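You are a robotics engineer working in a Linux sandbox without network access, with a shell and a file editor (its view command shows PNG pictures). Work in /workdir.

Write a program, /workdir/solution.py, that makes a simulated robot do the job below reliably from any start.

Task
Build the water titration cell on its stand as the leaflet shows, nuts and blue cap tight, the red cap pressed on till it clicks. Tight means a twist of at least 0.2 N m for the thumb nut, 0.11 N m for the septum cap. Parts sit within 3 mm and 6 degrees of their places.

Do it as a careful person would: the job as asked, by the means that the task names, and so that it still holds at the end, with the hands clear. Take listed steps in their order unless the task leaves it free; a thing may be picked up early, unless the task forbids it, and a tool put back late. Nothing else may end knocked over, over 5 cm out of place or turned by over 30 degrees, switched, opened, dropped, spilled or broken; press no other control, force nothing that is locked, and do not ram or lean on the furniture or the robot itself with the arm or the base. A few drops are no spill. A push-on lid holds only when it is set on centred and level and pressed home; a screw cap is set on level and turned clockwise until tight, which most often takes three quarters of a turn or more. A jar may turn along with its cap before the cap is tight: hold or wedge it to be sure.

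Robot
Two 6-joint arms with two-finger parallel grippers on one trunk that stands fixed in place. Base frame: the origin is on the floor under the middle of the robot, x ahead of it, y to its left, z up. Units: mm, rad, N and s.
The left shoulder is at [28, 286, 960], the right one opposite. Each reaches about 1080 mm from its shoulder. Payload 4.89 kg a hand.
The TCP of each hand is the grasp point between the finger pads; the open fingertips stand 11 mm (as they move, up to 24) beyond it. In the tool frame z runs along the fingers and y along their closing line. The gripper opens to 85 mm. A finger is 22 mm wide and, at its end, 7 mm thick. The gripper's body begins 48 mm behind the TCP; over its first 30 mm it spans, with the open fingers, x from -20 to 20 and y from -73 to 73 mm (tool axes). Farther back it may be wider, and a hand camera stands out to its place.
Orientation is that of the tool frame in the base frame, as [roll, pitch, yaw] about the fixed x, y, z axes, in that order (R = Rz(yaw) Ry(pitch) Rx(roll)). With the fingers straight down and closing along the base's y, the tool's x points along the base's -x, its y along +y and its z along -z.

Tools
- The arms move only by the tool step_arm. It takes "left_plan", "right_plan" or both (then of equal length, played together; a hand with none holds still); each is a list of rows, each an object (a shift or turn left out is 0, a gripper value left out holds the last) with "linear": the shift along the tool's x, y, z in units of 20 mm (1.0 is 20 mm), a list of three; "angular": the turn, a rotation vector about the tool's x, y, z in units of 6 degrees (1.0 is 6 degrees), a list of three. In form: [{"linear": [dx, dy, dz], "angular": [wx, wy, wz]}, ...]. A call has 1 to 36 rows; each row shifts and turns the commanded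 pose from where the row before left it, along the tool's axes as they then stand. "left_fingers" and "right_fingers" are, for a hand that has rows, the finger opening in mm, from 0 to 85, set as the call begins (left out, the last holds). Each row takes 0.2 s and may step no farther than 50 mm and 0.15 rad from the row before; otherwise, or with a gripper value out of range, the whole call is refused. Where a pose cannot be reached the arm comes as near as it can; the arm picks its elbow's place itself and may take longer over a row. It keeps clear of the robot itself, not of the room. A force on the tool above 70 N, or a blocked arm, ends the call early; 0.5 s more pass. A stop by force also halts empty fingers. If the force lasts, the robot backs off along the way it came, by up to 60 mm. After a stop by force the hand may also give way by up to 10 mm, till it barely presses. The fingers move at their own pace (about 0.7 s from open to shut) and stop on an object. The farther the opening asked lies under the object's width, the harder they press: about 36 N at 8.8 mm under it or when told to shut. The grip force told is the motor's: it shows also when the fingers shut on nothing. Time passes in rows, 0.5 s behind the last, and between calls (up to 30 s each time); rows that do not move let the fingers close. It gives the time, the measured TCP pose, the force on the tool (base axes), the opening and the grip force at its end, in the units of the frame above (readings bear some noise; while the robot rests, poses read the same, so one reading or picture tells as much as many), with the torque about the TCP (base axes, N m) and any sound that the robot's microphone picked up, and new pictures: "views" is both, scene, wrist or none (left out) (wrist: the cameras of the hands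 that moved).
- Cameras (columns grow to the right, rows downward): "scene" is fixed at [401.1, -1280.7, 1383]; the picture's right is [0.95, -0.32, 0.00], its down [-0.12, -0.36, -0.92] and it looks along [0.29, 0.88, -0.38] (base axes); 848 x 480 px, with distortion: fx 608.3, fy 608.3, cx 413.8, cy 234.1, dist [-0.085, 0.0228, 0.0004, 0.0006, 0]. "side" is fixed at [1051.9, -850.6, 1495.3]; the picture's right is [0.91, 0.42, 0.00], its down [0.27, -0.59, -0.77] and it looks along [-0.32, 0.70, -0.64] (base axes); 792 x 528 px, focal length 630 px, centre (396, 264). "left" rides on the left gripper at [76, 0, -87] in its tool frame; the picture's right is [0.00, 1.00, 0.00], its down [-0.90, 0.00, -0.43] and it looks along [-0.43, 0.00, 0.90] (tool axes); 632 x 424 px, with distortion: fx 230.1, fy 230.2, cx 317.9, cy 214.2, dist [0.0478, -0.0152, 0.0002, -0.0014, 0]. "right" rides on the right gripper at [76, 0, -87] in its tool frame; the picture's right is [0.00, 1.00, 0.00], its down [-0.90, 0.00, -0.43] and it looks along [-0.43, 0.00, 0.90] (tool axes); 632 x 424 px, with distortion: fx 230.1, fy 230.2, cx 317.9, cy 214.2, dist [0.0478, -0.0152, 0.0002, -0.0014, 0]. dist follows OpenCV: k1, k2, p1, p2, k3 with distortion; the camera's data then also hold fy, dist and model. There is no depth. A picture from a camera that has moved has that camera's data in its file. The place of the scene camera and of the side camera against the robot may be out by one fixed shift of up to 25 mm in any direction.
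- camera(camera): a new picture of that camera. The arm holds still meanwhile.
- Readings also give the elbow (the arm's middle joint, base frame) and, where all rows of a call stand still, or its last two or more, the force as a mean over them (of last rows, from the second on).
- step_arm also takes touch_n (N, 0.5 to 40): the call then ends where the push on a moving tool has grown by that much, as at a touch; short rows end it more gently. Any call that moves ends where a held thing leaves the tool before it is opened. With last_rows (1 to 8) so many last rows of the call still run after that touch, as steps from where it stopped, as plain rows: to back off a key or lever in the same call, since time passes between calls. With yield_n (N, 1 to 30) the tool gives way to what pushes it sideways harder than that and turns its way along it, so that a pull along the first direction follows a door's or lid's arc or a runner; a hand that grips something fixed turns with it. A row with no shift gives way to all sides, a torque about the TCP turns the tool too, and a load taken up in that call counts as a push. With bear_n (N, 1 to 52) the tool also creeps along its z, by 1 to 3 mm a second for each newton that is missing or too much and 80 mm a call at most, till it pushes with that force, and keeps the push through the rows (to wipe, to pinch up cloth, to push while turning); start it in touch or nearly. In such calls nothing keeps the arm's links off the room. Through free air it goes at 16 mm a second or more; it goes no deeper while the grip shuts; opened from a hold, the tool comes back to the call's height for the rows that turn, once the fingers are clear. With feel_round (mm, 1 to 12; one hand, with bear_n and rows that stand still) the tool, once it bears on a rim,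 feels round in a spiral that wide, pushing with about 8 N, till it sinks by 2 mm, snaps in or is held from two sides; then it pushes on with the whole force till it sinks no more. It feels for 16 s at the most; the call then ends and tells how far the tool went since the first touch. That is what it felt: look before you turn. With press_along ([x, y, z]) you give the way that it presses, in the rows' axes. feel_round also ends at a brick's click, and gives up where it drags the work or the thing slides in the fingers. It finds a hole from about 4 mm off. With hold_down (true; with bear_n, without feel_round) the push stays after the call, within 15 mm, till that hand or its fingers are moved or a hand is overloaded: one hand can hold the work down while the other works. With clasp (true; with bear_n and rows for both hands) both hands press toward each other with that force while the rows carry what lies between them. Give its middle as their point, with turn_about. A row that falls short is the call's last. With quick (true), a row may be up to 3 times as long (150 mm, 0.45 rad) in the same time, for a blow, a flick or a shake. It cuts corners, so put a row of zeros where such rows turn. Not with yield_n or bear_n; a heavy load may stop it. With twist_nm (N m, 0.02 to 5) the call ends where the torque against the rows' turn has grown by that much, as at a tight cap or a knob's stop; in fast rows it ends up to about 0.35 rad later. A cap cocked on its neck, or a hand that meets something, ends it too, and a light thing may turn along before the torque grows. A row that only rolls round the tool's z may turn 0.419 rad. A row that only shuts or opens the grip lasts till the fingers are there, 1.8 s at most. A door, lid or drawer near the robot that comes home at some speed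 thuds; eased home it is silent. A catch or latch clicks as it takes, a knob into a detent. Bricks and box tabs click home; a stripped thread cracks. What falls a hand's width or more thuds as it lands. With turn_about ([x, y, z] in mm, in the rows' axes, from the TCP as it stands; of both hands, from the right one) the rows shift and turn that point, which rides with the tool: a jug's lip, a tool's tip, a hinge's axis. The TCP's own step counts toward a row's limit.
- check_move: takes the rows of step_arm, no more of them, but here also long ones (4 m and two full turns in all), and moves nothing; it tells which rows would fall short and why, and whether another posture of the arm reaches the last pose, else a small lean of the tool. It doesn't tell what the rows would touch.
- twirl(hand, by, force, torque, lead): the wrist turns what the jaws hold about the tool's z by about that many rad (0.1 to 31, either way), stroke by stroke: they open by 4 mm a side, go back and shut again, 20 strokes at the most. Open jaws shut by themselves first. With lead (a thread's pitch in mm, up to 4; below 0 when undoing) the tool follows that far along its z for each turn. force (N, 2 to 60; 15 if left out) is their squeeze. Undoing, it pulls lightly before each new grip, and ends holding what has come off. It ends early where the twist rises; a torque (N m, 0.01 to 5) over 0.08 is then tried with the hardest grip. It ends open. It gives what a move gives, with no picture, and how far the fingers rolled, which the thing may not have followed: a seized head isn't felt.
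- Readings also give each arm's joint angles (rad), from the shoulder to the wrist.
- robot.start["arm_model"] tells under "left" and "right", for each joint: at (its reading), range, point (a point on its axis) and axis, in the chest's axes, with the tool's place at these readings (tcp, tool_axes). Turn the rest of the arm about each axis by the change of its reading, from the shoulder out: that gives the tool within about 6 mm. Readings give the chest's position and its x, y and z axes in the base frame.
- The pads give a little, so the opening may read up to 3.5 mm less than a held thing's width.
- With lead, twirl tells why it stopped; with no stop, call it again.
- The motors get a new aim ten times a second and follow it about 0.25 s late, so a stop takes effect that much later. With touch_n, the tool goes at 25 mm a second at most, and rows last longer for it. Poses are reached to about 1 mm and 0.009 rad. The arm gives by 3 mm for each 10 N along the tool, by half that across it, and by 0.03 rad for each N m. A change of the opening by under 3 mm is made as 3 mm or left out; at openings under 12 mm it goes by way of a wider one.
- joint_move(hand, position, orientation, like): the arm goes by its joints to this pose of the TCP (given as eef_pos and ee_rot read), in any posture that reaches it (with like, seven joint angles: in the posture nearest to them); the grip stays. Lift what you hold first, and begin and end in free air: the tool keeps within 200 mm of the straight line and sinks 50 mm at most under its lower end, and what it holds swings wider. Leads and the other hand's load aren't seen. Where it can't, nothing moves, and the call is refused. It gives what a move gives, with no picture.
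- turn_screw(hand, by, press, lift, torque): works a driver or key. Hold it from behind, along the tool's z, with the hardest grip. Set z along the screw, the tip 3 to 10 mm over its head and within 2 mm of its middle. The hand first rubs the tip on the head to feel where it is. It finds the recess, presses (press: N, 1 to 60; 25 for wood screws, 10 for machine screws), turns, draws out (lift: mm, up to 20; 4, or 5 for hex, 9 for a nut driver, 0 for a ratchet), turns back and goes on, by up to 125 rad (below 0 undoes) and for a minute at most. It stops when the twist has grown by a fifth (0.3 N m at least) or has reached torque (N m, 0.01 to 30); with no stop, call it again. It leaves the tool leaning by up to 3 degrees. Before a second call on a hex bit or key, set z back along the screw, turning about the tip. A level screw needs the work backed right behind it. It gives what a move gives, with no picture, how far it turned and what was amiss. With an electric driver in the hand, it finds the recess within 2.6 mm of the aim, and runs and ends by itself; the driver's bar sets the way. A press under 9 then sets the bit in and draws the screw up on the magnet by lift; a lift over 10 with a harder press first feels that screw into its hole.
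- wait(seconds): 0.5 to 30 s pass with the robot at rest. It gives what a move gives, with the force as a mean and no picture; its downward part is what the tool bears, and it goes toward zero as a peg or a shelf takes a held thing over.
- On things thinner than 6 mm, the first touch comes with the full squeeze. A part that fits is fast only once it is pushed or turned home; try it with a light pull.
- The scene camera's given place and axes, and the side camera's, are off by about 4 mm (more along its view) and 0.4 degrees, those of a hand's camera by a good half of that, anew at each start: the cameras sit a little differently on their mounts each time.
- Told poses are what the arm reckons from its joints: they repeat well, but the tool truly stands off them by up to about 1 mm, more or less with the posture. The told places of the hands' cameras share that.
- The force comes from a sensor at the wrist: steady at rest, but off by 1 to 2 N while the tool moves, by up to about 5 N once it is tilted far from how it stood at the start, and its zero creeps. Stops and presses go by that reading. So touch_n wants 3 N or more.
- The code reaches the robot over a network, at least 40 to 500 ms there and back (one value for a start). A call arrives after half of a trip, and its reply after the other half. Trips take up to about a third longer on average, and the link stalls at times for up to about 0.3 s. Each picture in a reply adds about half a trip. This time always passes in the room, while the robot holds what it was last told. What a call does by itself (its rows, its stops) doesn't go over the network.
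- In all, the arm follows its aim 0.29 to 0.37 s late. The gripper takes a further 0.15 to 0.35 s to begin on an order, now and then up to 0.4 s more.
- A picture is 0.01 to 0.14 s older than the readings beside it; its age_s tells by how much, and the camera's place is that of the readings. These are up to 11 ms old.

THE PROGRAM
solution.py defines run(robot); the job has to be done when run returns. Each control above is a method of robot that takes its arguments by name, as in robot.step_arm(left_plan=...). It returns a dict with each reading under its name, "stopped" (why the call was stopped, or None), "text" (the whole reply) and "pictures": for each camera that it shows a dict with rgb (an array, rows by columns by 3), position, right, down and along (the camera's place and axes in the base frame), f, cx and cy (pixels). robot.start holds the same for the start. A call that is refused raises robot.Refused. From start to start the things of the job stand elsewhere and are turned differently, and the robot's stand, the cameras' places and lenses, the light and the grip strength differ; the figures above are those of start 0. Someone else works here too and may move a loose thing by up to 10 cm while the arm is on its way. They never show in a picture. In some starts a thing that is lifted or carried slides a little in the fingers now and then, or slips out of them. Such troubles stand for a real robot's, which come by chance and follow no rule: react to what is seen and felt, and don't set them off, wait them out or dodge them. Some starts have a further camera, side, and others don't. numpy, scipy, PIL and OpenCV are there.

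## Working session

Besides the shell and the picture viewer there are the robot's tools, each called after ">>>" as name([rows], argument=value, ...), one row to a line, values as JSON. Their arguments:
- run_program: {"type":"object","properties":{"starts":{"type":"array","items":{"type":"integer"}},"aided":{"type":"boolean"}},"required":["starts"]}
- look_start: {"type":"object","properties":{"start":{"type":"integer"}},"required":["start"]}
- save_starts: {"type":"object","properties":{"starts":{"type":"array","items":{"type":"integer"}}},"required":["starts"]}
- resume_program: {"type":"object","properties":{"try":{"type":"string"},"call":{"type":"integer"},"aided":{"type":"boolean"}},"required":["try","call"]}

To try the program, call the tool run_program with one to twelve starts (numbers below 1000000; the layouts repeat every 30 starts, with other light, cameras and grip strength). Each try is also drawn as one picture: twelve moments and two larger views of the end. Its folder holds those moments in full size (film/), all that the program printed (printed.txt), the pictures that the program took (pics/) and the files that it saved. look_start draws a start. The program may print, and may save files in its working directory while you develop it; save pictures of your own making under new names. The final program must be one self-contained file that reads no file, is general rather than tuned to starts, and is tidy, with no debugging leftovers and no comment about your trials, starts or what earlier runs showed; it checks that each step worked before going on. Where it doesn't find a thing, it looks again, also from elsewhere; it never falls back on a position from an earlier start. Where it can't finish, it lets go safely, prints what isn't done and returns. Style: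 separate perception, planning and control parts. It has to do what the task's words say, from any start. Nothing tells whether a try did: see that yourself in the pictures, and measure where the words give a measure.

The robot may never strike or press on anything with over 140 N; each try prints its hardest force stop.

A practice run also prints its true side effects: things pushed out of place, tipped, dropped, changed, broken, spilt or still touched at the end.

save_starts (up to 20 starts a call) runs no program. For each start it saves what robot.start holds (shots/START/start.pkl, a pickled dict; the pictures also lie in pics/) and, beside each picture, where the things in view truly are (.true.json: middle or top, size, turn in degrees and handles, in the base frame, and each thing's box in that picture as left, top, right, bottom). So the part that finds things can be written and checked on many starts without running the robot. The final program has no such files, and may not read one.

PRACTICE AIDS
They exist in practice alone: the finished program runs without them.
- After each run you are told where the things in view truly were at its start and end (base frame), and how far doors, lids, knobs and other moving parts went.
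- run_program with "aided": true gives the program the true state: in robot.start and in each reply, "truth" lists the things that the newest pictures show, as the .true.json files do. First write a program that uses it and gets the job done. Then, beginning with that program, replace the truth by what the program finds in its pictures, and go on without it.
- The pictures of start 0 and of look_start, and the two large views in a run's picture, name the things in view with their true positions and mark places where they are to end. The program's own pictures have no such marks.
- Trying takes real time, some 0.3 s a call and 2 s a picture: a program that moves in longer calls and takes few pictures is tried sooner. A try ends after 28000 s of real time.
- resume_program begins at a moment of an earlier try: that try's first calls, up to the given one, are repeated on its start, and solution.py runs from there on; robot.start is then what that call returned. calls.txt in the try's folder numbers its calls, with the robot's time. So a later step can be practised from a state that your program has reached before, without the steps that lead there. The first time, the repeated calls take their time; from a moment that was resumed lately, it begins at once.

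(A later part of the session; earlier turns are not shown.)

```bash
cd /workdir/w && wc -l src/*.py dev.py exp11.py && cat build.sh && cat exp11.py && cat src/55_build.py
```

```text
    88 src/00_head.py
   126 src/10_shape.py
   130 src/15_things.py
   372 src/20_view.py
   357 src/25_find.py
   218 src/30_kin.py
   245 src/35_grasp.py
   135 src/40_arm.py
   139 src/50_job.py
   305 src/55_build.py
    62 dev.py
     7 exp11.py
  2184 total
#!/bin/bash
# usage: build.sh experiment.py [run tag] -> solution.py with dev hooks (and the state of a checkpoint)
cd /workdir; cat w/src/*.py w/dev.py w/lib7.py "w/$1" > solution.py
if [ -n "$2" ]; then L=$(grep -F "'tag': '$3'" runs/$2/state.txt | tail -1); echo "STATE = $L" >> solution.py; echo "$L" | cut -c1-50; fi
python3 -m py_compile solution.py
def run(robot):
    job = Builder(Counted(robot))
    try:
        job.build()
        print('finished')
    except Trouble as trouble:
        log('TROUBLE final', trouble); print('gave up:', trouble)


class Handler(Bench):
    """Picks parts up and sets them down."""

    def hand_costs(self):
        return {hand: 0.7 * (hand != self.busy) for hand in HANDS}

    def inspect(self, arm, part, expected):
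        """Checks from close by that a part is where it was thought to be, and notes just where."""
        view, others = arm.look(), self.scene.others(part)
        seen, otherwise = find_closely(part, expected, view, others)
        log('   seen', part.kind, (seen[:3, 3] - expected[:3, 3]) @ arm.pose[:3, :3], round(likeness(part.shape, seen, [view], others), 2))
        moved = np.linalg.norm(apply(seen, part.shape.middle) - apply(expected, part.shape.middle))
        part.sure = likeness(part.shape, seen, [view], others) > 0.27 and (otherwise or moved < 5)
        if not part.sure:
            raise Trouble(f'the {part.kind} is not where it was')
        if otherwise:
            part.pose = seen
            raise Trouble(f'the {part.kind} is turned another way than it seemed')
        part.pose = min(spins(part.kind, seen), key=lambda T: angle_between(T[:3, 1], seen[:3, 1]))

    def grip(self, part, transfer):
        """Looks at a part from just above, comes down on it and shuts the jaws. Returns the arm."""
        arm, grasp = self.use(transfer.hand), transfer.source @ transfer.hold
        rise = max(45, part.cloud[:, 2].max() - BENCH + 22 - lowest(grasp, transfer.opening))
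        self.travel(arm, within_reach(arm.hand, shifted(grasp, UP * rise)), transfer.opening)
        self.inspect(arm, part, transfer.source)
        grasp, part.sure = part.pose @ transfer.hold, False
        arm.settle(shifted(grasp, UP * (arm.pose[2, 3] - grasp[2, 3])), 0.8)
        if arm.lower(grasp[2, 3] + 4):
            raise Trouble(f'the fingers met something above the {part.kind}')
        arm.settle(shifted(grasp, UP * 4), 0.8)
        to_bench = lowest(grasp, transfer.width) < 3 and is_lying(part.pose) and part.shape.radius < 8
        if arm.lower(grasp[2, 3] - 6 * to_bench, 1.5, 3):
            if arm.pose[2, 3] > grasp[2, 3] + 2.5:
                raise Trouble(f'the fingers met something beside the {part.kind}')
            arm.line(shifted(arm.aim, UP * 0.6), 1)
        arm.jaws(0)
        part.in_hand, part.taken = inverse(arm.pose) @ part.pose, transfer._replace(source=part.pose)
        part.in_hand[1, 3] = inverse(transfer.hold)[1, 3]
        self.check_grip(arm, part)
        return arm

    def pick(self, part, transfer):
        rise = 45 if self.scene.supports(part) else 15
        arm = self.grip(part, transfer)
        arm.rise(rise)
        self.check_grip(arm, part)
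        return arm

    @staticmethod
    def holds(arm, part):
        return abs(arm.opening - part.taken.width) < 3.5

    def check_grip(self, arm, part):
        part.pose = arm.pose @ part.in_hand
        if not self.holds(arm, part):
            raise Trouble(f'the {part.kind} is not in the jaws')

    @staticmethod
    def let_go(arm, part, rise=45):
        opening = part.taken.width + 6
        part.pose, part.in_hand, part.taken, part.perched = arm.pose @ part.in_hand, None, None, False
        arm.jaws(opening)
        arm.rise(rise)

    def set_down(self, arm, part, target, rise=25):
        goal = target @ inverse(part.in_hand)
        self.travel(arm, shifted(goal, UP * rise), part=part)
        self.check_grip(arm, part)
        arm.lower(goal[2, 3] - LAYING_AIR - 6, 2.5, 3)
        self.let_go(arm, part)
        part.pose, part.sure = target, not is_lying(target)

    def drag(self, part, hand, start, way):
        """Drags or rolls a part aside under the shut fingertips."""
        arm = self.use(hand)
        self.travel(arm, within_reach(hand, shifted(start, UP * 45)), 40)
        self.inspect(arm, part, part.pose)
        arm.jaws(0)
        arm.settle(shifted(start, UP * 8), 0.8)
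        zero, part.sure = arm.force, False
        arm.lower(start[2, 3] - 3, 1.5, 3)
        arm.push(3, zero, start[2, 3] - 3)
        arm.line(shifted(arm.aim, way), 3)
        arm.rise(45)

    def stage(self, part, step):
        """Moves a part so that it comes nearer to being held as its step needs. Returns whether there was a way."""
        transfer = plan_staging(self.scene, part, step, self.hand_costs())
        if transfer:
            log('STAGE', part.kind, transfer.hand, round(transfer.cost, 1), transfer.target[:3, 3], transfer.source[2, 2].round(1), transfer.target[2, 2].round(1), [round(angle_between(-(T @ transfer.hold)[:3, 2], UP) / DEG) for T in transfer[3:5]], transfer.width)
            self.set_down(self.pick(part, transfer), part, transfer.target)
            return True
        dragging = plan_dragging(self.scene, part)
        if dragging:
            log('STAGE drag', part.kind, dragging[0], dragging[2])
            self.drag(part, *dragging)
        return bool(dragging)

    def recover(self):
        """Puts back what the working hand still holds, and lifts the hand clear."""
        arm = self.arms[self.busy]
        arm.play([], still=4)
        for part in [part for part in self.scene.parts if part.taken]:
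            if self.holds(arm, part):
                part.pose = arm.pose @ part.in_hand
                self.set_down(arm, part, part.taken.source, 45)
                return
            part.pose = shifted(part.taken.source, (arm.pose - part.taken.source)[:3, 3] * (0.8, 0.8, 0))
            part.in_hand, part.taken, part.sure = None, None, False
        arm.jaws(arm.opening + 4)
        arm.rise(45)

    def persist(self, action, *arguments):
        """Does something, and begins it anew after each trouble."""
        for left in range(TRIES, -1, -1):
            try:
                return action(*arguments)
            except Trouble as trouble:
                log('TROUBLE', trouble)
                self.persist_in_recovering()
                if not left:
                    raise

    def persist_in_recovering(self):
        """If a part cannot be put back, it is lowered onto whatever is under it."""
        try:
            self.recover()
        except Trouble as trouble:
            log('TROUBLE in recovering', trouble)
            arm = self.arms[self.busy]
            for part in [part for part in self.scene.parts if part.taken]:
                if self.holds(arm, part):
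                    arm.lower(BENCH)
                self.let_go(arm, part)
                part.sure = False


class Builder(Handler):
    """Fits the parts one by one."""

    def prepare(self, step):
        """Moves a step's part early if the growing cell would be in the way of taking it."""
        later = self.scene.before(step)
        part = self.scene.parts[later.parts.index(later.part_for(step))]
        if part.sure and not plan_fitting(later, step, self.hand_costs()) and self.stage(part, step) and not part.sure:
            self.find(part)

    def plan(self, part, step):
        """A way to take a part to its place, after turning or moving it on the bench if need be."""
        for _ in range(4):
            if not part.sure:
                self.find(part)
            transfer = plan_fitting(self.scene, step, self.hand_costs())
            if transfer:
                log('PLAN', step.kind, transfer.hand, round(transfer.cost, 1), 'tilt', [round(angle_between(-(T @ transfer.hold)[:3, 2], UP) / DEG) for T in transfer[3:5]], 'hold', transfer.hold[:3, 3], transfer.opening)
                return transfer
            if not self.stage(part, step):
                break
        part.sure = False
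        raise Trouble(f'there is no way to grip the {part.kind}')

    def aim(self, arm, part, step):
        """Measures the held part and its place in one picture. Returns the place."""
        view = arm.look()
        place = find_place(self.scene, step, view)
        part.pose = arm.pose @ part.in_hand
        if part.kind in RODS:
            part.pose, place = find_tip_and_bore(part.shape, part.pose, place, step.entry, view)
            log_truth(part.shape, part.pose, arm.pose[:3, :3] * (1, 1, -1))
        elif part.kind != 'stirrer':
            part.pose = find_in_hand(part.shape, part.pose, view)
        part.in_hand = inverse(arm.pose) @ part.pose
        return nearest_spin(part.kind, place, part.pose)

    def enter(self, arm, part, step):
        """Lowers the held part into its seat, feeling round if it catches. Returns its place."""
        self.travel(arm, shifted(part.taken.target @ inverse(part.in_hand), UP * hover_height(step)), part=part)
        for attempt in range(5 if part.kind in RODS else 3):
            self.check_grip(arm, part)
            place = self.aim(arm, part, step)
            goal = shifted(place, UP * step.drop) @ inverse(part.in_hand)
            home = goal[2, 3]
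            zero = arm.force  # dev
            arm.settle(shifted(goal, UP * (arm.pose[2, 3] - home)), 1.0)
            if not arm.lower(home + step.entry + 4):
                arm.settle(shifted(goal, UP * (step.entry + 4)))
                arm.lower(home - 4 * (part.kind != 'stirrer'), 2.5)
            log('   LEFT', step.kind, round(arm.pose[2, 3] - home, 1), 'of', step.entry)
            left = arm.pose[2, 3] - home
            would_swing = part.kind in RODS and left > step.entry - 3 and attempt < 2
            if left > (2.5 if step.push else step.short) and not step.drop and not would_swing:
                arm.feel_round(min(3 + attempt, 5), 14 if step.push else 8)
                left = arm.pose[2, 3] - home
                log('   LEFT after feeling', round(left, 1))
            self.check_grip(arm, part)
            log('   AIM', step.kind, arm.hand, 'yaw', round(heading(arm.pose) / DEG), 'vision', (place - self.scene.place_of(step))[:2, 3], 'final', (part.pose - self.scene.place_of(step))[:2, 3], 'force', arm.force - zero)
            if left < step.short:
                return place
            if part.kind in RODS and left > step.entry - 6:  # its tip stands on the rim, which tells how far it sticks out
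                part.in_hand = inverse(arm.pose) @ shifted(part.pose, UP * (step.entry - left))
            arm.rise(hover_height(step) - left)
        raise Trouble(f'the {part.kind} does not go in')

    def screw(self, arm, part, step, place):
        """Turns the held part clockwise, a quarter turn at a time, till it is tight. Ends with the jaws open.

        Once the part resists, the strokes go in small steps. Its twist is the torque that goes when the jaws open.
        """
        start, axis = arm.pose, apply(arm.pose, part.in_hand[:3, 3])
        home, gently = (place @ inverse(part.in_hand))[2, 3], False

        def way(count):
            return [turned(start, rot_z(-a), axis) for a in np.linspace(0, np.pi / 2, count)]

        for _ in range(int(4 * step.short / step.pitch) + 8):
            slack, stopped = arm.torque_about(axis), None
            if gently:
                arm.jaws(0)
                for T in way(31)[1:]:
                    arm.play([T], still=1)
                    if arm.torque_about(axis) - slack > step.twist:
                        break
            else:
                rows = [shifted(T, -UP * 1.5 * (start[2, 3] > home + 2)) for T in way(12)]
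                stopped = arm.play(rows[:1] * 4 + rows, fingers=0, twist_nm=0.5 * step.twist)
            self.check_grip(arm, part)
            force, twist = arm.force, arm.torque_about(axis)
            arm.jaws(part.taken.width + 7)
            force, twist = force - arm.force, twist - arm.torque_about(axis)
            log('  stroke', _, gently, 'left', round(arm.pose[2, 3] - home, 1), 'twist', round(twist, 2), force, bool(stopped))
            if gently and twist > 0.85 * step.twist:
                return
            gently = twist > 0.3 * step.twist or bool(stopped)
            shift = np.r_[0.5 * arm.give(force)[:2], max(-step.pitch / 4, home - start[2, 3])]
            start, axis = shifted(start, shift), axis + shift
            done = (heading(start) - heading(arm.aim) + 0.5) % (2 * np.pi) - 0.5
            arm.play(way(12)[:max(1, int(done / (np.pi / 22)))][::-1], still=2)
            arm.aim = arm.pose
        raise Trouble(f'the {part.kind} does not get tight')

    def press(self, arm, part, place, force):
        """Feels for the part's top with the fingertips, and presses on it till it is home or harder does not help."""
        opening, axes = 6 * (part.kind == 'generator'), arm.aim[:3, :3]
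        goal = pose(apply(place, UP * part.shape.height) - axes @ lowest_tip(axes), axes)
        arm.jaws(opening)
        arm.settle(shifted(goal, UP * (arm.pose[2, 3] - goal[2, 3])), 1.0)
        zero = arm.force
        arm.lower(goal[2, 3] - 5, 2.5)
        log('   TOP', part.kind, round(arm.pose[2, 3] - goal[2, 3], 1))
        if force:
            arm.push(force, zero, goal[2, 3] - 4)
            log('   TOP pressed', round(arm.pose[2, 3] - goal[2, 3], 1), arm.force - zero, arm.clicked)
            if arm.pose[2, 3] - goal[2, 3] > 1.2 or part.kind == 'red cap' and not arm.clicked:
                arm.push(HARDEST_PUSH, zero, goal[2, 3] - 4)
                log('   TOP harder', round(arm.pose[2, 3] - goal[2, 3], 1), arm.force - zero, arm.clicked)
        height = arm.pose[2, 3] - goal[2, 3]
        arm.ease(zero)
        arm.rise(30)
        part.pose = shifted(place, UP * height)
        if abs(height) > 3.5 or part.kind == 'red cap' and not arm.clicked:
            raise Trouble(f'the {part.kind} is not home')

    def check_by_sight(self, arm, part, place):
        arm.jaws(50)
        part.pose, match = find_at(self.scene, part, place, arm.look())
        off = part.middle - apply(place, part.shape.middle)
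        log('   SIGHT', part.kind, off, round(match, 2), round(angle_between(part.pose[:3, 2], place[:3, 2]) / DEG))
        if match < 0.07 or part.kind != 'stirrer' and (np.linalg.norm(off) > 4.5 or off[2] > 1.5):
            raise Trouble(f'the {part.kind} is not in its place')

    def fit(self, step):
        part = self.scene.part_for(step)
        transfer = self.plan(part, step)
        if step.twist and apart(transfer.source, transfer.target) < 3 and self.scene.supports(part):
            arm = self.grip(part, transfer)
            place = shifted(part.pose, UP * (transfer.target - part.pose)[2, 3])
        else:
            arm = self.pick(part, transfer)
            arm.clicked = False
            place = self.enter(arm, part, step)
        try:
            if step.twist:
                self.screw(arm, part, step, place)
        finally:
            self.let_go(arm, part, 70 if part.kind == 'stirrer' else 45)
            part.sure = True
        if step.push or step.twist:
            self.press(arm, part, place, step.push)
        else:
            self.check_by_sight(arm, part, place)
        part.pose, part.fitted = nearest_spin(part.kind, self.scene.place_of(step), place), True
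        checkpoint(self, f'done{sum(part.fitted for part in self.scene.parts) - 1}')

    def build(self):
        if not restore(self):  # dev
            self.survey()
            checkpoint(self, 'survey')
        for step in STEPS * (not self.scene['cell'].fitted):
            self.persist(self.prepare, step)
        for step in STEPS[sum(p.fitted for p in self.scene.parts):]:
            self.persist(self.fit, step)
        self.rest(self.arms[self.busy])
```

```bash
cd /workdir/w && cat src/00_head.py src/10_shape.py src/15_things.py src/50_job.py dev.py
```

```text
"""Builds the water titration cell on its stand, in the order of the leaflet.

The file has five parts: the shapes of the things, perception, planning, control, and the job itself.
Units are mm, rad, N and s; poses are 4 x 4 matrices in the base frame unless said otherwise.
"""
import collections
import copy
import functools
import itertools
import re

import cv2
import numpy as np
from scipy.ndimage import maximum_filter
from scipy.spatial import ConvexHull
from scipy.spatial.distance import cdist
from scipy.spatial.transform import Rotation

HANDS = ('left', 'right')
BENCH = 740.0
UP = np.array([0.0, 0.0, 1.0])
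DEG = np.pi / 180


def turn(axis, angle):
    return Rotation.from_rotvec(np.asarray(axis, float) * angle).as_matrix()


def rot_x(a):
    c, s = np.cos(a), np.sin(a)
    return np.array([[1, 0, 0], [0, c, -s], [0, s, c]])


def rot_y(a):
    c, s = np.cos(a), np.sin(a)
    return np.array([[c, 0, s], [0, 1, 0], [-s, 0, c]])


def rot_z(a):
    c, s = np.cos(a), np.sin(a)
    return np.array([[c, -s, 0], [s, c, 0], [0, 0, 1]])


def pose(place=(0, 0, 0), axes=None):
    T = np.eye(4)
    T[:3, 3] = place
    if axes is not None:
        T[:3, :3] = axes
    return T


def inverse(T):
    return pose(-T[:3, :3].T @ T[:3, 3], T[:3, :3].T)


def apply(T, points):
    return np.asarray(points, float) @ T[:3, :3].T + T[:3, 3]


def shifted(T, by):
    return pose(T[:3, 3] + by, T[:3, :3])


def turned(T, axes, about):
    """T after the rotation `axes` about the point `about`."""
    return pose(about + axes @ (T[:3, 3] - about), axes @ T[:3, :3])


def unit(v):
    return v / np.maximum(np.linalg.norm(v, axis=-1, keepdims=True), 1e-9)


def heading(T):
    return np.arctan2(T[1, 0], T[0, 0])


def angle_between(a, b):
    return float(np.arccos(np.clip(unit(a) @ unit(b), -1, 1)))


def apart(A, B):
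    """Level distance between two poses."""
    return float(np.linalg.norm(A[:2, 3] - B[:2, 3]))


def circle(n):
    a = np.arange(n) * 2 * np.pi / n
    return np.stack([np.cos(a), np.sin(a), 0 * a], 1)


# ======================================================================================================
# Shapes
# ======================================================================================================

class Tube:
    """A cylinder along z, with a bore if `inner` is given. Clear tubes hide nothing."""

    def __init__(self, outer, low, high, inner=0.0, at=(0, 0), colour=None, clear=False, edges='tbijs'):
        self.outer, self.low, self.high, self.inner = outer, low, high, inner
        self.at = np.array([at[0], at[1], 0.0])
        self.colour, self.clear, self.kinds = colour, clear, edges

    def edges(self, eye, spacing):
        """Points and tangents of the top and bottom rims (t, b), those of the bore (i, j) and the sides (s)."""
        for kind, radius, z in zip('tbij', (self.outer, self.outer, self.inner, self.inner), (self.high, self.low) * 2):
            if kind in self.kinds and radius:
                ring = circle(int(np.clip(2 * np.pi * radius / spacing, 6, 72)))
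                yield self.at + ring * radius + UP * z, np.cross(UP, ring)
        to_eye = (eye - self.at)[:2]
        if 's' in self.kinds and np.linalg.norm(to_eye) > 1.05 * self.outer:
            length = self.high - self.low
            n = int(np.clip(length / spacing + 0.5, 1, 24))
            z = self.low + (np.arange(n) + 0.5) * length / n
            for sign in (-1, 1):
                a = np.arctan2(to_eye[1], to_eye[0]) + sign * np.arccos(self.outer / np.linalg.norm(to_eye))
                yield self.at + self.outer * np.array([np.cos(a), np.sin(a), 0]) + np.outer(z, UP), np.tile(UP, (n, 1))

    def hides(self, points, eye):
        p, d = points - self.at, eye - points
        with np.errstate(divide='ignore', invalid='ignore'):
            a, b = (self.low + 0.1 - p[:, 2]) / d[:, 2], (self.high - 0.1 - p[:, 2]) / d[:, 2]
            first, last = np.maximum(np.minimum(a, b), 0), np.minimum(np.maximum(a, b), 1)
            nearest = np.clip(-(p[:, :2] * d[:, :2]).sum(1) / ((d[:, :2] ** 2).sum(1) + 1e-9), first, last)
            r_first, r_last, r_nearest = (np.linalg.norm(p[:, :2] + t[:, None] * d[:, :2], axis=1)
                                          for t in (first, last, nearest))
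            bore = self.inner + 0.1 if self.inner else -1
            return (first < last) & (r_nearest < self.outer - 0.1) & (np.maximum(r_first, r_last) > bore)

    def surface(self, spacing, margin=0.0):
        """Points on the wall and both ends, `margin` away from the rims."""
        heights = np.linspace(self.low + margin, self.high - margin, int((self.high - self.low) / spacing) + 2)
        radii = np.linspace(self.inner + margin, self.outer - margin, int((self.outer - self.inner) / spacing) + 2)
        rings = [(self.outer, z) for z in heights] + [(r, z) for r in radii for z in (self.low, self.high)]
        return np.vstack([self.at + circle(int(2 * np.pi * r / spacing) + 4) * r + UP * z for r, z in rings])


class Slab:
    """A convex outline (anticlockwise) drawn out along z."""

    def __init__(self, outline, low, high, colour=None, edges='t'):
        self.corners = np.column_stack([outline, np.zeros(len(outline))])
        self.sides = np.roll(self.corners, -1, 0) - self.corners
        self.normals = unit(np.cross(self.sides, UP))
        self.low, self.high, self.colour, self.clear, self.kinds = low, high, colour, False, edges

    @classmethod
    def box(cls, x0, x1, y0, y1, low, high, **options):
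        return cls([(x0, y0), (x1, y0), (x1, y1), (x0, y1)], low, high, **options)

    def rim(self, spacing):
        lengths = np.linalg.norm(self.sides, axis=1)
        ends = np.cumsum(lengths)
        along = np.arange(spacing / 2, ends[-1], spacing)
        side = np.searchsorted(ends, along)
        tangents = unit(self.sides)[side]
        return self.corners[side] + tangents * (along - (ends - lengths)[side])[:, None], tangents

    def edges(self, eye, spacing):
        points, tangents = self.rim(2 * spacing)
        for kind, z in (('t', self.high), ('b', self.low)):
            if kind in self.kinds:
                yield points + UP * z, tangents

    def hides(self, points, eye):
        normals = np.vstack([self.normals, UP, -UP])
        limits = np.r_[(self.normals * self.corners).sum(1), self.high, -self.low] - 0.1
        room, rate = limits - points @ normals.T, (eye - points) @ normals.T + 1e-9
        first = np.where(rate < 0, room / rate, 0).max(1)
        last = np.where(rate > 0, room / rate, 1).min(1)
        return np.maximum(first, 0) < np.minimum(last, 1)

    def surface(self, spacing, margin=0.0):
        rim = self.rim(spacing)[0]
        wall = [rim + UP * z for z in np.linspace(self.low + margin, self.high - margin,
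                                                  int((self.high - self.low) / spacing) + 2)]
        lo, hi = self.corners.min(0), self.corners.max(0)
        grid = np.array(list(itertools.product(np.arange(lo[0], hi[0], spacing), np.arange(lo[1], hi[1], spacing),
                                               [self.high])))
        inside = (grid @ self.normals.T < (self.normals * self.corners).sum(1) - margin).all(1)
        return np.vstack(wall + [grid[inside], self.corners + UP * self.high])


class Shape:
    """Tubes and slabs in one frame, whose origin is the middle of the underside."""

    def __init__(self, *pieces, spacing=3.0):
        self.pieces = pieces
        self.cloud = np.vstack([piece.surface(spacing) for piece in pieces])
        self.height = self.cloud[:, 2].max()
        self.radius = np.linalg.norm(self.cloud[:, :2], axis=1).max()
        self.small = bool(self.radius < 20)
        self.middle = UP * self.height / 2
        self.extent = np.linalg.norm(self.cloud - self.middle, axis=1).max()
        painted = [piece for piece in pieces if piece.colour]
        self.colour = painted[0].colour if painted else None
        self.paint = np.vstack([piece.surface(spacing, 1.2) for piece in painted or pieces])

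    def hides(self, points, eye):
        hidden = np.zeros(len(points), bool)
        for piece in self.pieces:
            if not piece.clear:
                hidden |= piece.hides(points, eye)
        return hidden

    def edges(self, eye, spacing):
        points, tangents = map(np.vstack, zip(*(e for piece in self.pieces for e in piece.edges(eye, spacing))))
        seen = ~self.hides(points, eye)
        return points[seen], tangents[seen]

    def outline(self, level):
        """The edges on one level, as seen from straight above."""
        points, tangents = self.edges(UP * 1e5, 0.5)
        on_it = (np.abs(points[:, 2] - level) < 0.6) & (tangents[:, 2] == 0)
        return points[on_it], tangents[on_it]


def rounded_outline(*discs):
    points = np.vstack([circle(48)[:, :2] * radius + (x, y) for x, y, radius in discs])
    return points[ConvexHull(points).vertices]


# The stand's frame has x from the left post to the right one and y to the back; the cover's is the same.
POSTS = [(-72.0, 30.0), (72.0, 30.0)]
PORTS = {'generator': (-20.5, 20.5), 'bush': (20.5, 20.5), 'septum': (-20.5, -20.5), 'stopper': (20.5, -20.5)}
COLLARS = [('generator', 15, 11), ('bush', 11.8, 8), ('septum', 9.2, 5.5), ('stopper', 10.2, 6.4)]
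HOLES = [(-66, 24, 11.2), (-46, -24, 8.3), (-21, 24, 6.8), (0, -24, 6.8), (23, 24, 4.6), (46, -24, 5.6), (69, 24, 3.4)]

SHAPES = {
    'stand': Shape(Slab.box(-95, 95, -70, 70, 0, 25), Slab.box(-112.5, 112.5, -57, 57, 0, 3, edges=''),
                   *[Tube(5.5, 3, 8, at=(x, y), edges='') for x in (-104, 104) for y in (-46.5, 46.5)],
                   Tube(36, 25, 38, 30),
                   *[Tube(7, 25, 110, at=at, edges='ts') for at in POSTS],
                   *[Tube(4, 110, 134, at=at, edges='s') for at in POSTS],
                   *[Tube(3, 134, 135, at=at, edges='t') for at in POSTS], spacing=4),
    'stud': Shape(Tube(4, 0, 24, edges='s'), Tube(3, 24, 25, edges='t')),
    'leaflet': Shape(Slab.box(-210, 210, 0, 297, -2, 0), spacing=8),
    'holder': Shape(Slab.box(-92, 92, -48, 48, 0, 30),
                    *[Tube(r, 29.9, 30, at=(x, y), edges='t', clear=True) for x, y, r in HOLES], spacing=4),
    'cell': Shape(Tube(27.5, 0, 28, 24.5, clear=True, edges='i'), Tube(24.5, 0, 4.5, clear=True, edges='t'),
                  Tube(34, 28, 33, 28, clear=True, edges=''), Tube(41, 33, 42, 34, clear=True, edges=''),
                  Tube(46.5, 42, 81, 43.5, clear=True, edges='ib'), Tube(54, 73, 77, 46.5, clear=True, edges='tj'), spacing=4),
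    'seal ring': Shape(Tube(55, 0, 8, 48, colour='orange')),
    'stirrer': Shape(Tube(4.5, 1.5, 23.5, colour='white', edges='s'), Tube(3, 0, 25, edges='tb')),
    'cover': Shape(Slab(rounded_outline((0, 0, 56), *[(x, y, 14.5) for x, y in POSTS]), 0, 10, colour='white'),
                   *[Tube(outer, 10, 24, bore + 0.8, at=PORTS[port], edges='t') for port, outer, bore in COLLARS],
                   *[Tube(bore, 23.1, 23.2, at=PORTS[port], edges='t', clear=True) for port, _, bore in COLLARS],
                   *[Tube(4.6, 9.9, 10, at=at, edges='t', clear=True) for at in POSTS], spacing=4),
    'nut': Shape(Tube(9, 0, 3, 4.2, edges='bjs'), Tube(12.5, 3, 15, 4.2, colour='metal', edges='tbis')),
    'septum': Shape(Tube(5, 0, 6), Tube(8.5, 6, 14, colour='pink')),
    'blue cap': Shape(Tube(14, 0, 19.5, 9, colour='blue', edges='tbjs'), Tube(9.2, 17, 19.5, 4, edges='i')),
    'stopper': Shape(Tube(6.1, 0, 12, 3, colour='purple', edges='bjs'), Tube(9.5, 12, 22, 3, colour='purple', edges='tbis')),
    'bush': Shape(Tube(7.6, 0, 14, 4.5, colour='black', edges='bjs'), Tube(11, 14, 24, 4.5, colour='black', edges='tbis')),
    'drain': Shape(Tube(2.5, 0, 70), Tube(6, 70, 88, colour='yellow')),
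    'indicator': Shape(Tube(4, 0, 70), Tube(7, 70, 96, colour='green'), Tube(3.5, 96, 101)),
    'generator': Shape(Tube(10.5, 0, 62, clear=True), Tube(14, 62, 86, 7.5, colour='blue')),
    'drying tube': Shape(Tube(7, 0, 16), Tube(11, 16, 62), Tube(11, 22, 55.5, 10.9, colour='tan', edges='tb', clear=True),
                         Tube(8.5, 62, 70)),
    'red cap': Shape(Tube(11.5, 0, 8, 8.7, colour='red', edges='bjs'), Tube(11.5, 8, 13, colour='red', edges='ts')),
}


# Where a part is gripped: its width there, the stretch along its axis, how far to either side of the axis
# the fingertips have to stay above that stretch once the part is in place, the gripped spot seen from above,
# and how far the middle of the fingertips may be from that spot.
Grip = collections.namedtuple('Grip', 'width low high ledge at aside', defaults=(11, (0, 0), 16))
GRIPS = {
    'cell': Grip(11.5, 62, 81, 11, (0, 48.3)), 'seal ring': Grip(7.5, 3, 8, 11, (0, 51.3)), 'stirrer': Grip(9, 0, 25),
    'cover': Grip(30, 11.5, 24, 20, PORTS['generator'], 2), 'nut': Grip(25.5, 2.5, 15, 20), 'septum': Grip(17, 7.2, 14, 4),
    'blue cap': Grip(28, 10, 19.5, 20), 'stopper': Grip(19, 13.3, 22, 4), 'bush': Grip(22, 15.3, 24, 5),
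    'drain': Grip(12, 72, 88, 8), 'indicator': Grip(14, 73, 96, 8), 'generator': Grip(28, 66, 86, 8),
    'drying tube': Grip(22, 38, 62, 0), 'red cap': Grip(23, 2, 13, 0),
}
SPARE_GRIPS = {'drying tube': Grip(22, 16, 34), 'generator': Grip(21, 25, 48), 'indicator': Grip(8, 35, 57)}
RODS = ('drain', 'indicator')
CANNOT_STAND = ('stirrer', *RODS)
HARDEST_PUSH = 58

# The leaflet's steps: the part, what it goes on, its place in the stand's frame, how far it slides in on the way there
# and how far short of it the hand may be stopped; the push that then sends it home; the twist that makes it tight,
# with its thread's pitch; and how far above its place it has to be let go.
Step = collections.namedtuple('Step', 'kind host place entry short push twist pitch drop', defaults=(0,) * 4)
STEPS = [
    Step('cell', 'stand', pose((0, 0, 25)), 13, 4),
    Step('seal ring', 'cell', pose((0, 0, 102)), 4, 3, drop=2),
    Step('stirrer', 'cell', pose((-12.5, 0, 34), rot_y(np.pi / 2)), 0, 8, drop=32),
    Step('cover', 'stand', pose((0, 0, 110)), 25, 3),
    *[Step('nut', 'stud', pose((*post, 120)), 15, 10.5, twist=0.33, pitch=1.25) for post in POSTS],
    Step('septum', 'cover', pose((*PORTS['septum'], 128)), 6, 3.5, push=20),
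    Step('blue cap', 'septum', pose((*PORTS['septum'], 126.3)), 16, 10.5, twist=0.22, pitch=2.7),
    Step('stopper', 'cover', pose((*PORTS['stopper'], 122)), 12, 9.5, push=50),
    Step('bush', 'cover', pose((*PORTS['bush'], 120)), 14, 11.5, push=50),
    Step('drain', 'stopper', pose((*PORTS['stopper'], 74)), 70, 15, push=25),
    Step('indicator', 'bush', pose((*PORTS['bush'], 76)), 68, 15, push=25),
    Step('generator', 'cover', pose((*PORTS['generator'], 74.3)), 60, 15, push=25),
    Step('drying tube', 'generator', pose((*PORTS['generator'], 142)), 18, 14, push=25),
    Step('red cap', 'drying tube', pose((*PORTS['generator'], 204)), 8, 5.5, push=50),
]


def finger_tip(opening):
    """How far the fingertips stand beyond the TCP."""
    return float(np.interp(opening, [0, 12, 25, 40, 60, 72, 85], [24.2, 24.6, 24.0, 22.7, 19.2, 15.8, 10.9]))


def pad_shape(opening, thickness=7.2):
    """Both finger pads, in the tool frame after a quarter turn about its x."""
    tip = finger_tip(opening)
    outline = rounded_outline((6, tip - 5, 5), (-6, tip - 5, 5), (10.5, tip - 37, 0.5), (-10.5, tip - 37, 0.5))
    return Shape(*[Slab(outline, low, low + thickness, edges='tb') for low in (opening / 2, -opening / 2 - thickness)])


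def lowest_tip(axes, opening=0):
    """The point between the fingertips that touches a level face, in the tool frame."""
    lean = np.clip(-axes[2, 0], -0.9, 0.9)
    return np.array([6 * np.clip(lean / 0.05, -1, 1) + 5 * lean, 0, finger_tip(opening) - 5 + 5 * np.sqrt(1 - lean ** 2)])


@functools.lru_cache(64)
def hand_boxes(opening):
    """The hand as boxes in the tool frame: their poses and half sizes. The two pads come first."""
    y, z = opening / 2, finger_tip(opening)
    crank = np.interp(opening, [10, 40, 85], [60, 63, 66]), np.interp(opening, [10, 40, 85], [-65, -72, -87])
    links = [((y + 3.75, z - 33.75), (y + 3.75, z - 3.75), 3.75, 11), ((y + 10.5, z - 42), (y + 10.5, z - 9.5), 3.5, 8),
             ((y + 8, z - 45), (y + 26, z - 51), 6, 13.5), ((y + 7.7, z - 44.5), (13, -78), 6.5, 20),
             ((y + 26, z - 51), crank, 6, 13.5)]
    boxes = []
    for a, b, thick, wide in links:
        for side in (1, -1):
            a3, b3 = np.array([0, side * a[0], a[1]]), np.array([0, side * b[0], b[1]])
            along = b3 - a3
            boxes.append((pose((a3 + b3) / 2, rot_x(np.arctan2(-along[1], along[2]))),
                          (wide, thick, np.linalg.norm(along) / 2 + thick)))
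    for x, z, half in ((0, -56, (20, 28, 8)), (0, -83, (20, 56, 20)), (0, -150, (38, 38, 50)), (-44, -102, (12, 18, 20)),
                       (85, -101, (18, 22, 17)), (53, -118, (17, 10, 13))):
        boxes.append((pose((x, 0, z)), half))
    return np.array([T for T, _ in boxes]), np.array([half for _, half in boxes], float)


CUBE = np.array(list(itertools.product((-1, 1), repeat=3)))


@functools.lru_cache(64)
def hand_corners(opening):
    return np.array([apply(T, CUBE * half) for T, half in zip(*hand_boxes(opening))])


# ======================================================================================================
# The job
# ======================================================================================================

# Where the camera is held to look over the bench: x and y in the stand's frame, and its turn in degrees.
SURVEY = [(-400, -170, 0), (-370, 10, 25), (-150, 0, -25), (-140, -180, 0),
          (110, -180, 0), (120, 0, 25), (340, 10, -25), (360, -170, 0)]
SECOND_SURVEY = [(460, -90, 30), (420, 60, 0), (240, -100, -20), (230, 40, 10), (0, -160, 30),
                 (-240, 40, -10), (-260, -100, 20), (-440, 60, 0), (-470, -90, -30)]


TRIES = 6


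class Bench:
    """The two arms at the bench: moving about and looking. One arm works while the other rests."""

    def __init__(self, robot):
        self.robot = robot
        self.arms = {hand: Arm(robot, hand) for hand in HANDS}
        self.scene = Scene()
        self.busy = None

    def room(self, arm, *but):
        return Room(self.scene.clouds(*but) + [resting_cloud(other_hand(arm.hand))])

    def travel(self, arm, goal, opening=None, part=None):
        """Goes over everything to the goal, with a part in the hand or else with the jaws set to `opening`."""
        load = apply(inverse(arm.pose), part.cloud) if part else None
        trip = self.room(arm, part), arm.hand, arm.aim, goal, max(round(arm.opening), opening or 0), load
        way = part and low_route(*trip)
        if part and not way: log('   no low route')  # dev
        way = way or route(*trip)
        if way is None:
            raise Trouble(f'the {arm.hand} arm has no way to get there')
        arm.follow(way, fingers=opening)

    def rest(self, arm):
        if np.linalg.norm(untwist(inverse(arm.pose) @ resting(arm.hand))[:3]) > 20:
            self.travel(arm, resting(arm.hand))

    def use(self, hand):
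        if self.busy != hand:
            self.rest(self.arms[other_hand(hand)])
            self.busy = hand
        return self.arms[hand]

    def look_from(self, eye, yaw):
        """A picture from about this place or, if there is no room, from higher up, by the hand that gets there more easily."""
        axes = leaning(heading(self.scene.stand.pose) + np.pi / 2 + yaw, 0)
        wanted = pose(eye - axes @ CAMERA[:3, 3], axes)
        goals = {hand: within_reach(hand, wanted) for hand in HANDS}
        hand = min(HANDS, key=lambda hand: apart(goals[hand], wanted) + 0.1 * np.linalg.norm(eye - shoulder(hand))
                   + 1e4 * (joints(hand, goals[hand]) is None))
        arm = self.use(hand)
        room, goal = self.room(arm), goals[hand]
        while room.gap(hand, goal, 85) < 15 and goal[2, 3] < BENCH + 330:
            goal = within_reach(hand, shifted(goal, UP * 15))
        self.travel(arm, goal, 85)
        return arm.look()

    def look_over(self, spots, height):
        return [self.look_from(apply(self.scene.stand.pose, (x, y, height)), yaw * DEG) for x, y, yaw in spots]

    def find_stand(self):
        """The fixed cameras tell where the stand may be, and a look from high above confirms it."""
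        scene = self.scene
        fixed = [View(picture, Camera()) for name, picture in self.robot.start['pictures'].items() if name not in HANDS]
        area = pose((720, -150, BENCH)), (-430, -750), (430, 750)
        guessed = sorted((found for view in fixed for found in search('stand', [view], area)), key=lambda found: -found[0])
        for _, T in guessed:
            scene.stand.pose = T
            view = self.look_from(apply(T, (0, -130, 400)), 0)
            if scene.locate(scene.stand, [view], around(T[:3, 3], 200)):
                return
        raise Trouble('the stand cannot be found')

    def survey(self):
        scene = self.scene
        self.find_stand()
        scene.leaflet.pose = scene.stand.pose @ pose((0, 220, 0), rot_x(64 * DEG))
        views = self.look_over(SURVEY, 305)
        scene.leaflet.pose = None
        scene.locate(scene.stand, views, around(scene.stand.pose[:3, 3], 90))
        scene.leaflet.pose = find_leaflet(views, scene.stand.pose)
        for thing in (scene.holder, *scene.parts):
            scene.locate(thing, views)
        if any(thing.pose is None for thing in (scene.holder, *scene.parts)):
            views += self.look_over(SECOND_SURVEY, 320)
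            for thing in (scene.holder, *scene.parts):
                thing.sure = thing.sure or scene.locate(thing, views)
        self.calibrate(views)

    def look_closely(self, point):
        """Pictures of a point from three sides, from as low as the things round it allow."""
        ahead = heading(self.scene.stand.pose) + np.pi / 2
        return [self.look_from(point + rot_z(ahead + yaw) @ (25, 0, 0) + UP * 175, yaw) for yaw in (-0.9, 0, 0.9)]

    def find(self, part):
        """Looks for a part round where it last was, then all over the bench, then from other places.

        Whatever may be the part is examined from close by.
        """
        scene, last, views = self.scene, part.pose, []
        part.pose, examined = None, []
        rounds = [(SURVEY, 320, None), (SECOND_SURVEY, 320, None)]
        if last is not None:
            x, y, _ = apply(inverse(scene.stand.pose), apply(last, part.shape.middle))
            spots = [(x + dx, min(y, 30) + dy, yaw) for dx, dy, yaw in ((60, -60, 20), (0, 30, 0), (-60, -60, -20))]
            rounds.insert(0, (spots, 300, around(last[:3, 3], 200)))
        for spots, height, area in rounds:
            views += self.look_over(spots, height)
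            scene.review(views)
            enough = len(examined) + 3
            for match, T in scene.candidates(part, views, area, True):
                point = apply(T, part.shape.middle)
                if match < 0.25 or len(examined) == enough:
                    break
                if all(np.linalg.norm(point - other) > 20 for _, _, other in examined):
                    views += self.look_closely(point) if part.shape.small else []
                    found = scene.candidates(part, views, around(point, 30 + part.shape.extent), True)
                    examined.append((*(found[0] if found else (0, T)), point))
                    if examined[-1][0] > 0.47:
                        return scene.note(part, examined[-1][1])
        match, T, _ = max(examined, key=lambda item: item[0], default=(0, None, None))
        if match < 0.3:
            raise Trouble(f'the {part.kind} cannot be found')
        return scene.note(part, T)

    def calibrate(self, views):
        """Corrects the hand cameras by how the things and the finger pads appear from different places."""
        things = self.scene.things(self.scene.leaflet)
        for arm in [arm for arm in self.arms.values() if arm.pads] * 2:
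            items = [(thing.shape, thing.pose, nearest_views(views, thing.middle, 4), resting_doubt(thing)) for thing in things]
            poses = fit(items + [arm.pads], (2, 1.5), self.scene.others(), arm.camera)
            for thing, T in zip(things, poses):
                thing.pose = T


import pickle, time, base64, zlib
np.set_printoptions(precision=2, suppress=True, linewidth=200, legacy='1.25' if np.__version__ >= '2' else False)
LOG = open('log.txt', 'w')
SHOT = [0]
CALLS = [0]
STATE = None
T0 = time.process_time()
def log(*a): print(*a, file=LOG, flush=True)
class Counted:
    def __init__(self, robot):
        self._r = robot; self.start = robot.start; self.Refused = robot.Refused
        if STATE is not None:
            self.start = dict(robot.start); self.start['pictures'] = {h: robot.camera(camera=h)['pictures'][h] for h in HANDS}
    def __getattr__(self, name):
        def call(**kw):
            r = getattr(self._r, name)(**kw); CALLS[0] += 1
            if 'truth' in r: Counted.truth = r['truth']
            return r
        return call
def trace(arm, options):
    r = arm.reply; extra = [l for l in r['text'].split('\n') if l and not l.startswith(('left', 'right', 'chest', 'time_s', 'stopped', 'pictures'))]
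    opt = {k.split('_')[-1] if 'fingers' in k else k: np.round(v, 2).tolist() for k, v in options.items()}
    log(f"   #{CALLS[0]} {r['time_s']:.0f}s {arm.hand[0]}", arm.pose[:3, 3].round(1), 'off', (arm.pose[:3, 3] - arm.aim[:3, 3]).round(1), 'F', arm.force.round(1), 'T', arm.torque, 'w', arm.opening, r[arm.hand + '_grip_force'], opt or '', (r['stopped'] or '').split(';')[0].replace('the force on the tool changed by as much as was asked', 'touch')[:160], extra or '')
def keep(arm, picture):
    SHOT[0] += 1
    p = dict(picture); p['png'] = cv2.imencode('.png', p.pop('rgb'))[1]
    with open('views.pkl', 'ab') as f: pickle.dump(dict(n=SHOT[0], hand=arm.hand, picture=p, tool=arm.pose, opening=arm.opening, mount=arm.camera.mount.copy(), neutral=arm.camera.neutral, time=arm.reply['time_s'], things=[(t.kind, t.pose, t.fitted, t.in_hand) for t in JOB[0].scene.things()]), f)
    log('   shot', SHOT[0])
JOB = [None]
def checkpoint(job, tag):
    sc = job.scene
    st = dict(tag=tag, call=CALLS[0], things=[{k: v for k, v in t.__dict__.items() if k != 'shape'} for t in (sc.stand, sc.leaflet, sc.holder, *sc.parts)], busy=job.busy,
              arms={h: (a.aim, a.camera.mount, a.camera.neutral, a.pads is not None) for h, a in job.arms.items()})
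    def plain(x):
        if isinstance(x, np.ndarray): return {'nd': x.tolist()}
        if isinstance(x, dict): return {k: plain(v) for k, v in x.items()}
        if isinstance(x, (list, tuple)): return [plain(v) for v in x]
        return x.item() if isinstance(x, np.generic) else x
    with open('state.txt', 'a') as f: f.write(repr(plain(st)) + '\n')
    log('== checkpoint', tag, 'call', CALLS[0], f'cpu {time.process_time() - T0:.0f}')
def restore(job):
    JOB[0] = job
    if STATE is None: return False
    def rich(x):
        if isinstance(x, dict): return np.array(x['nd']) if 'nd' in x else {k: rich(v) for k, v in x.items()}
        return [rich(v) for v in x] if isinstance(x, list) else x
    st = rich(STATE); sc = job.scene; CALLS[0] = st['call']; job.busy = st['busy']
    for t, d in zip((sc.stand, sc.leaflet, sc.holder, *sc.parts), st['things']): t.__dict__.update(d)
    for h, (aim, mount, neutral, pads) in st['arms'].items():
        a = job.arms[h]; a.aim, a.camera.mount, a.camera.neutral = aim, mount, neutral
        if pads: a.pads = (pad_shape(85), np.eye(4), [], np.zeros(6))
    return True

TRUE_NAMES = {'cell': 'titration cell', 'stirrer': 'cell stirrer', 'seal ring': 'seal ring', 'cover': 'cell cover', 'septum': 'septum', 'bush': 'electrode bush', 'stopper': 'bored stopper', 'indicator': 'indicator electrode', 'drain': 'drain tube', 'generator': 'generator electrode', 'drying tube': 'drying tube', 'nut': 'thumb nut', 'blue cap': 'septum cap', 'red cap': 'drying tube cap'}
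def log_truth(shape, T, axes=np.eye(3)):
    kind = next(k for k, s in SHAPES.items() if s is shape); m = apply(T, shape.middle)
    ts = [t for t in getattr(Counted, 'truth', []) if t.get('name') == TRUE_NAMES[kind]]
    if ts:
        t = min(ts, key=lambda t: np.linalg.norm(np.array(t['centre']) - m))
        log('   TRUE', kind, ((np.array(t['centre']) - m) @ axes).round(1), 'tilt', t.get('tilt'))
```

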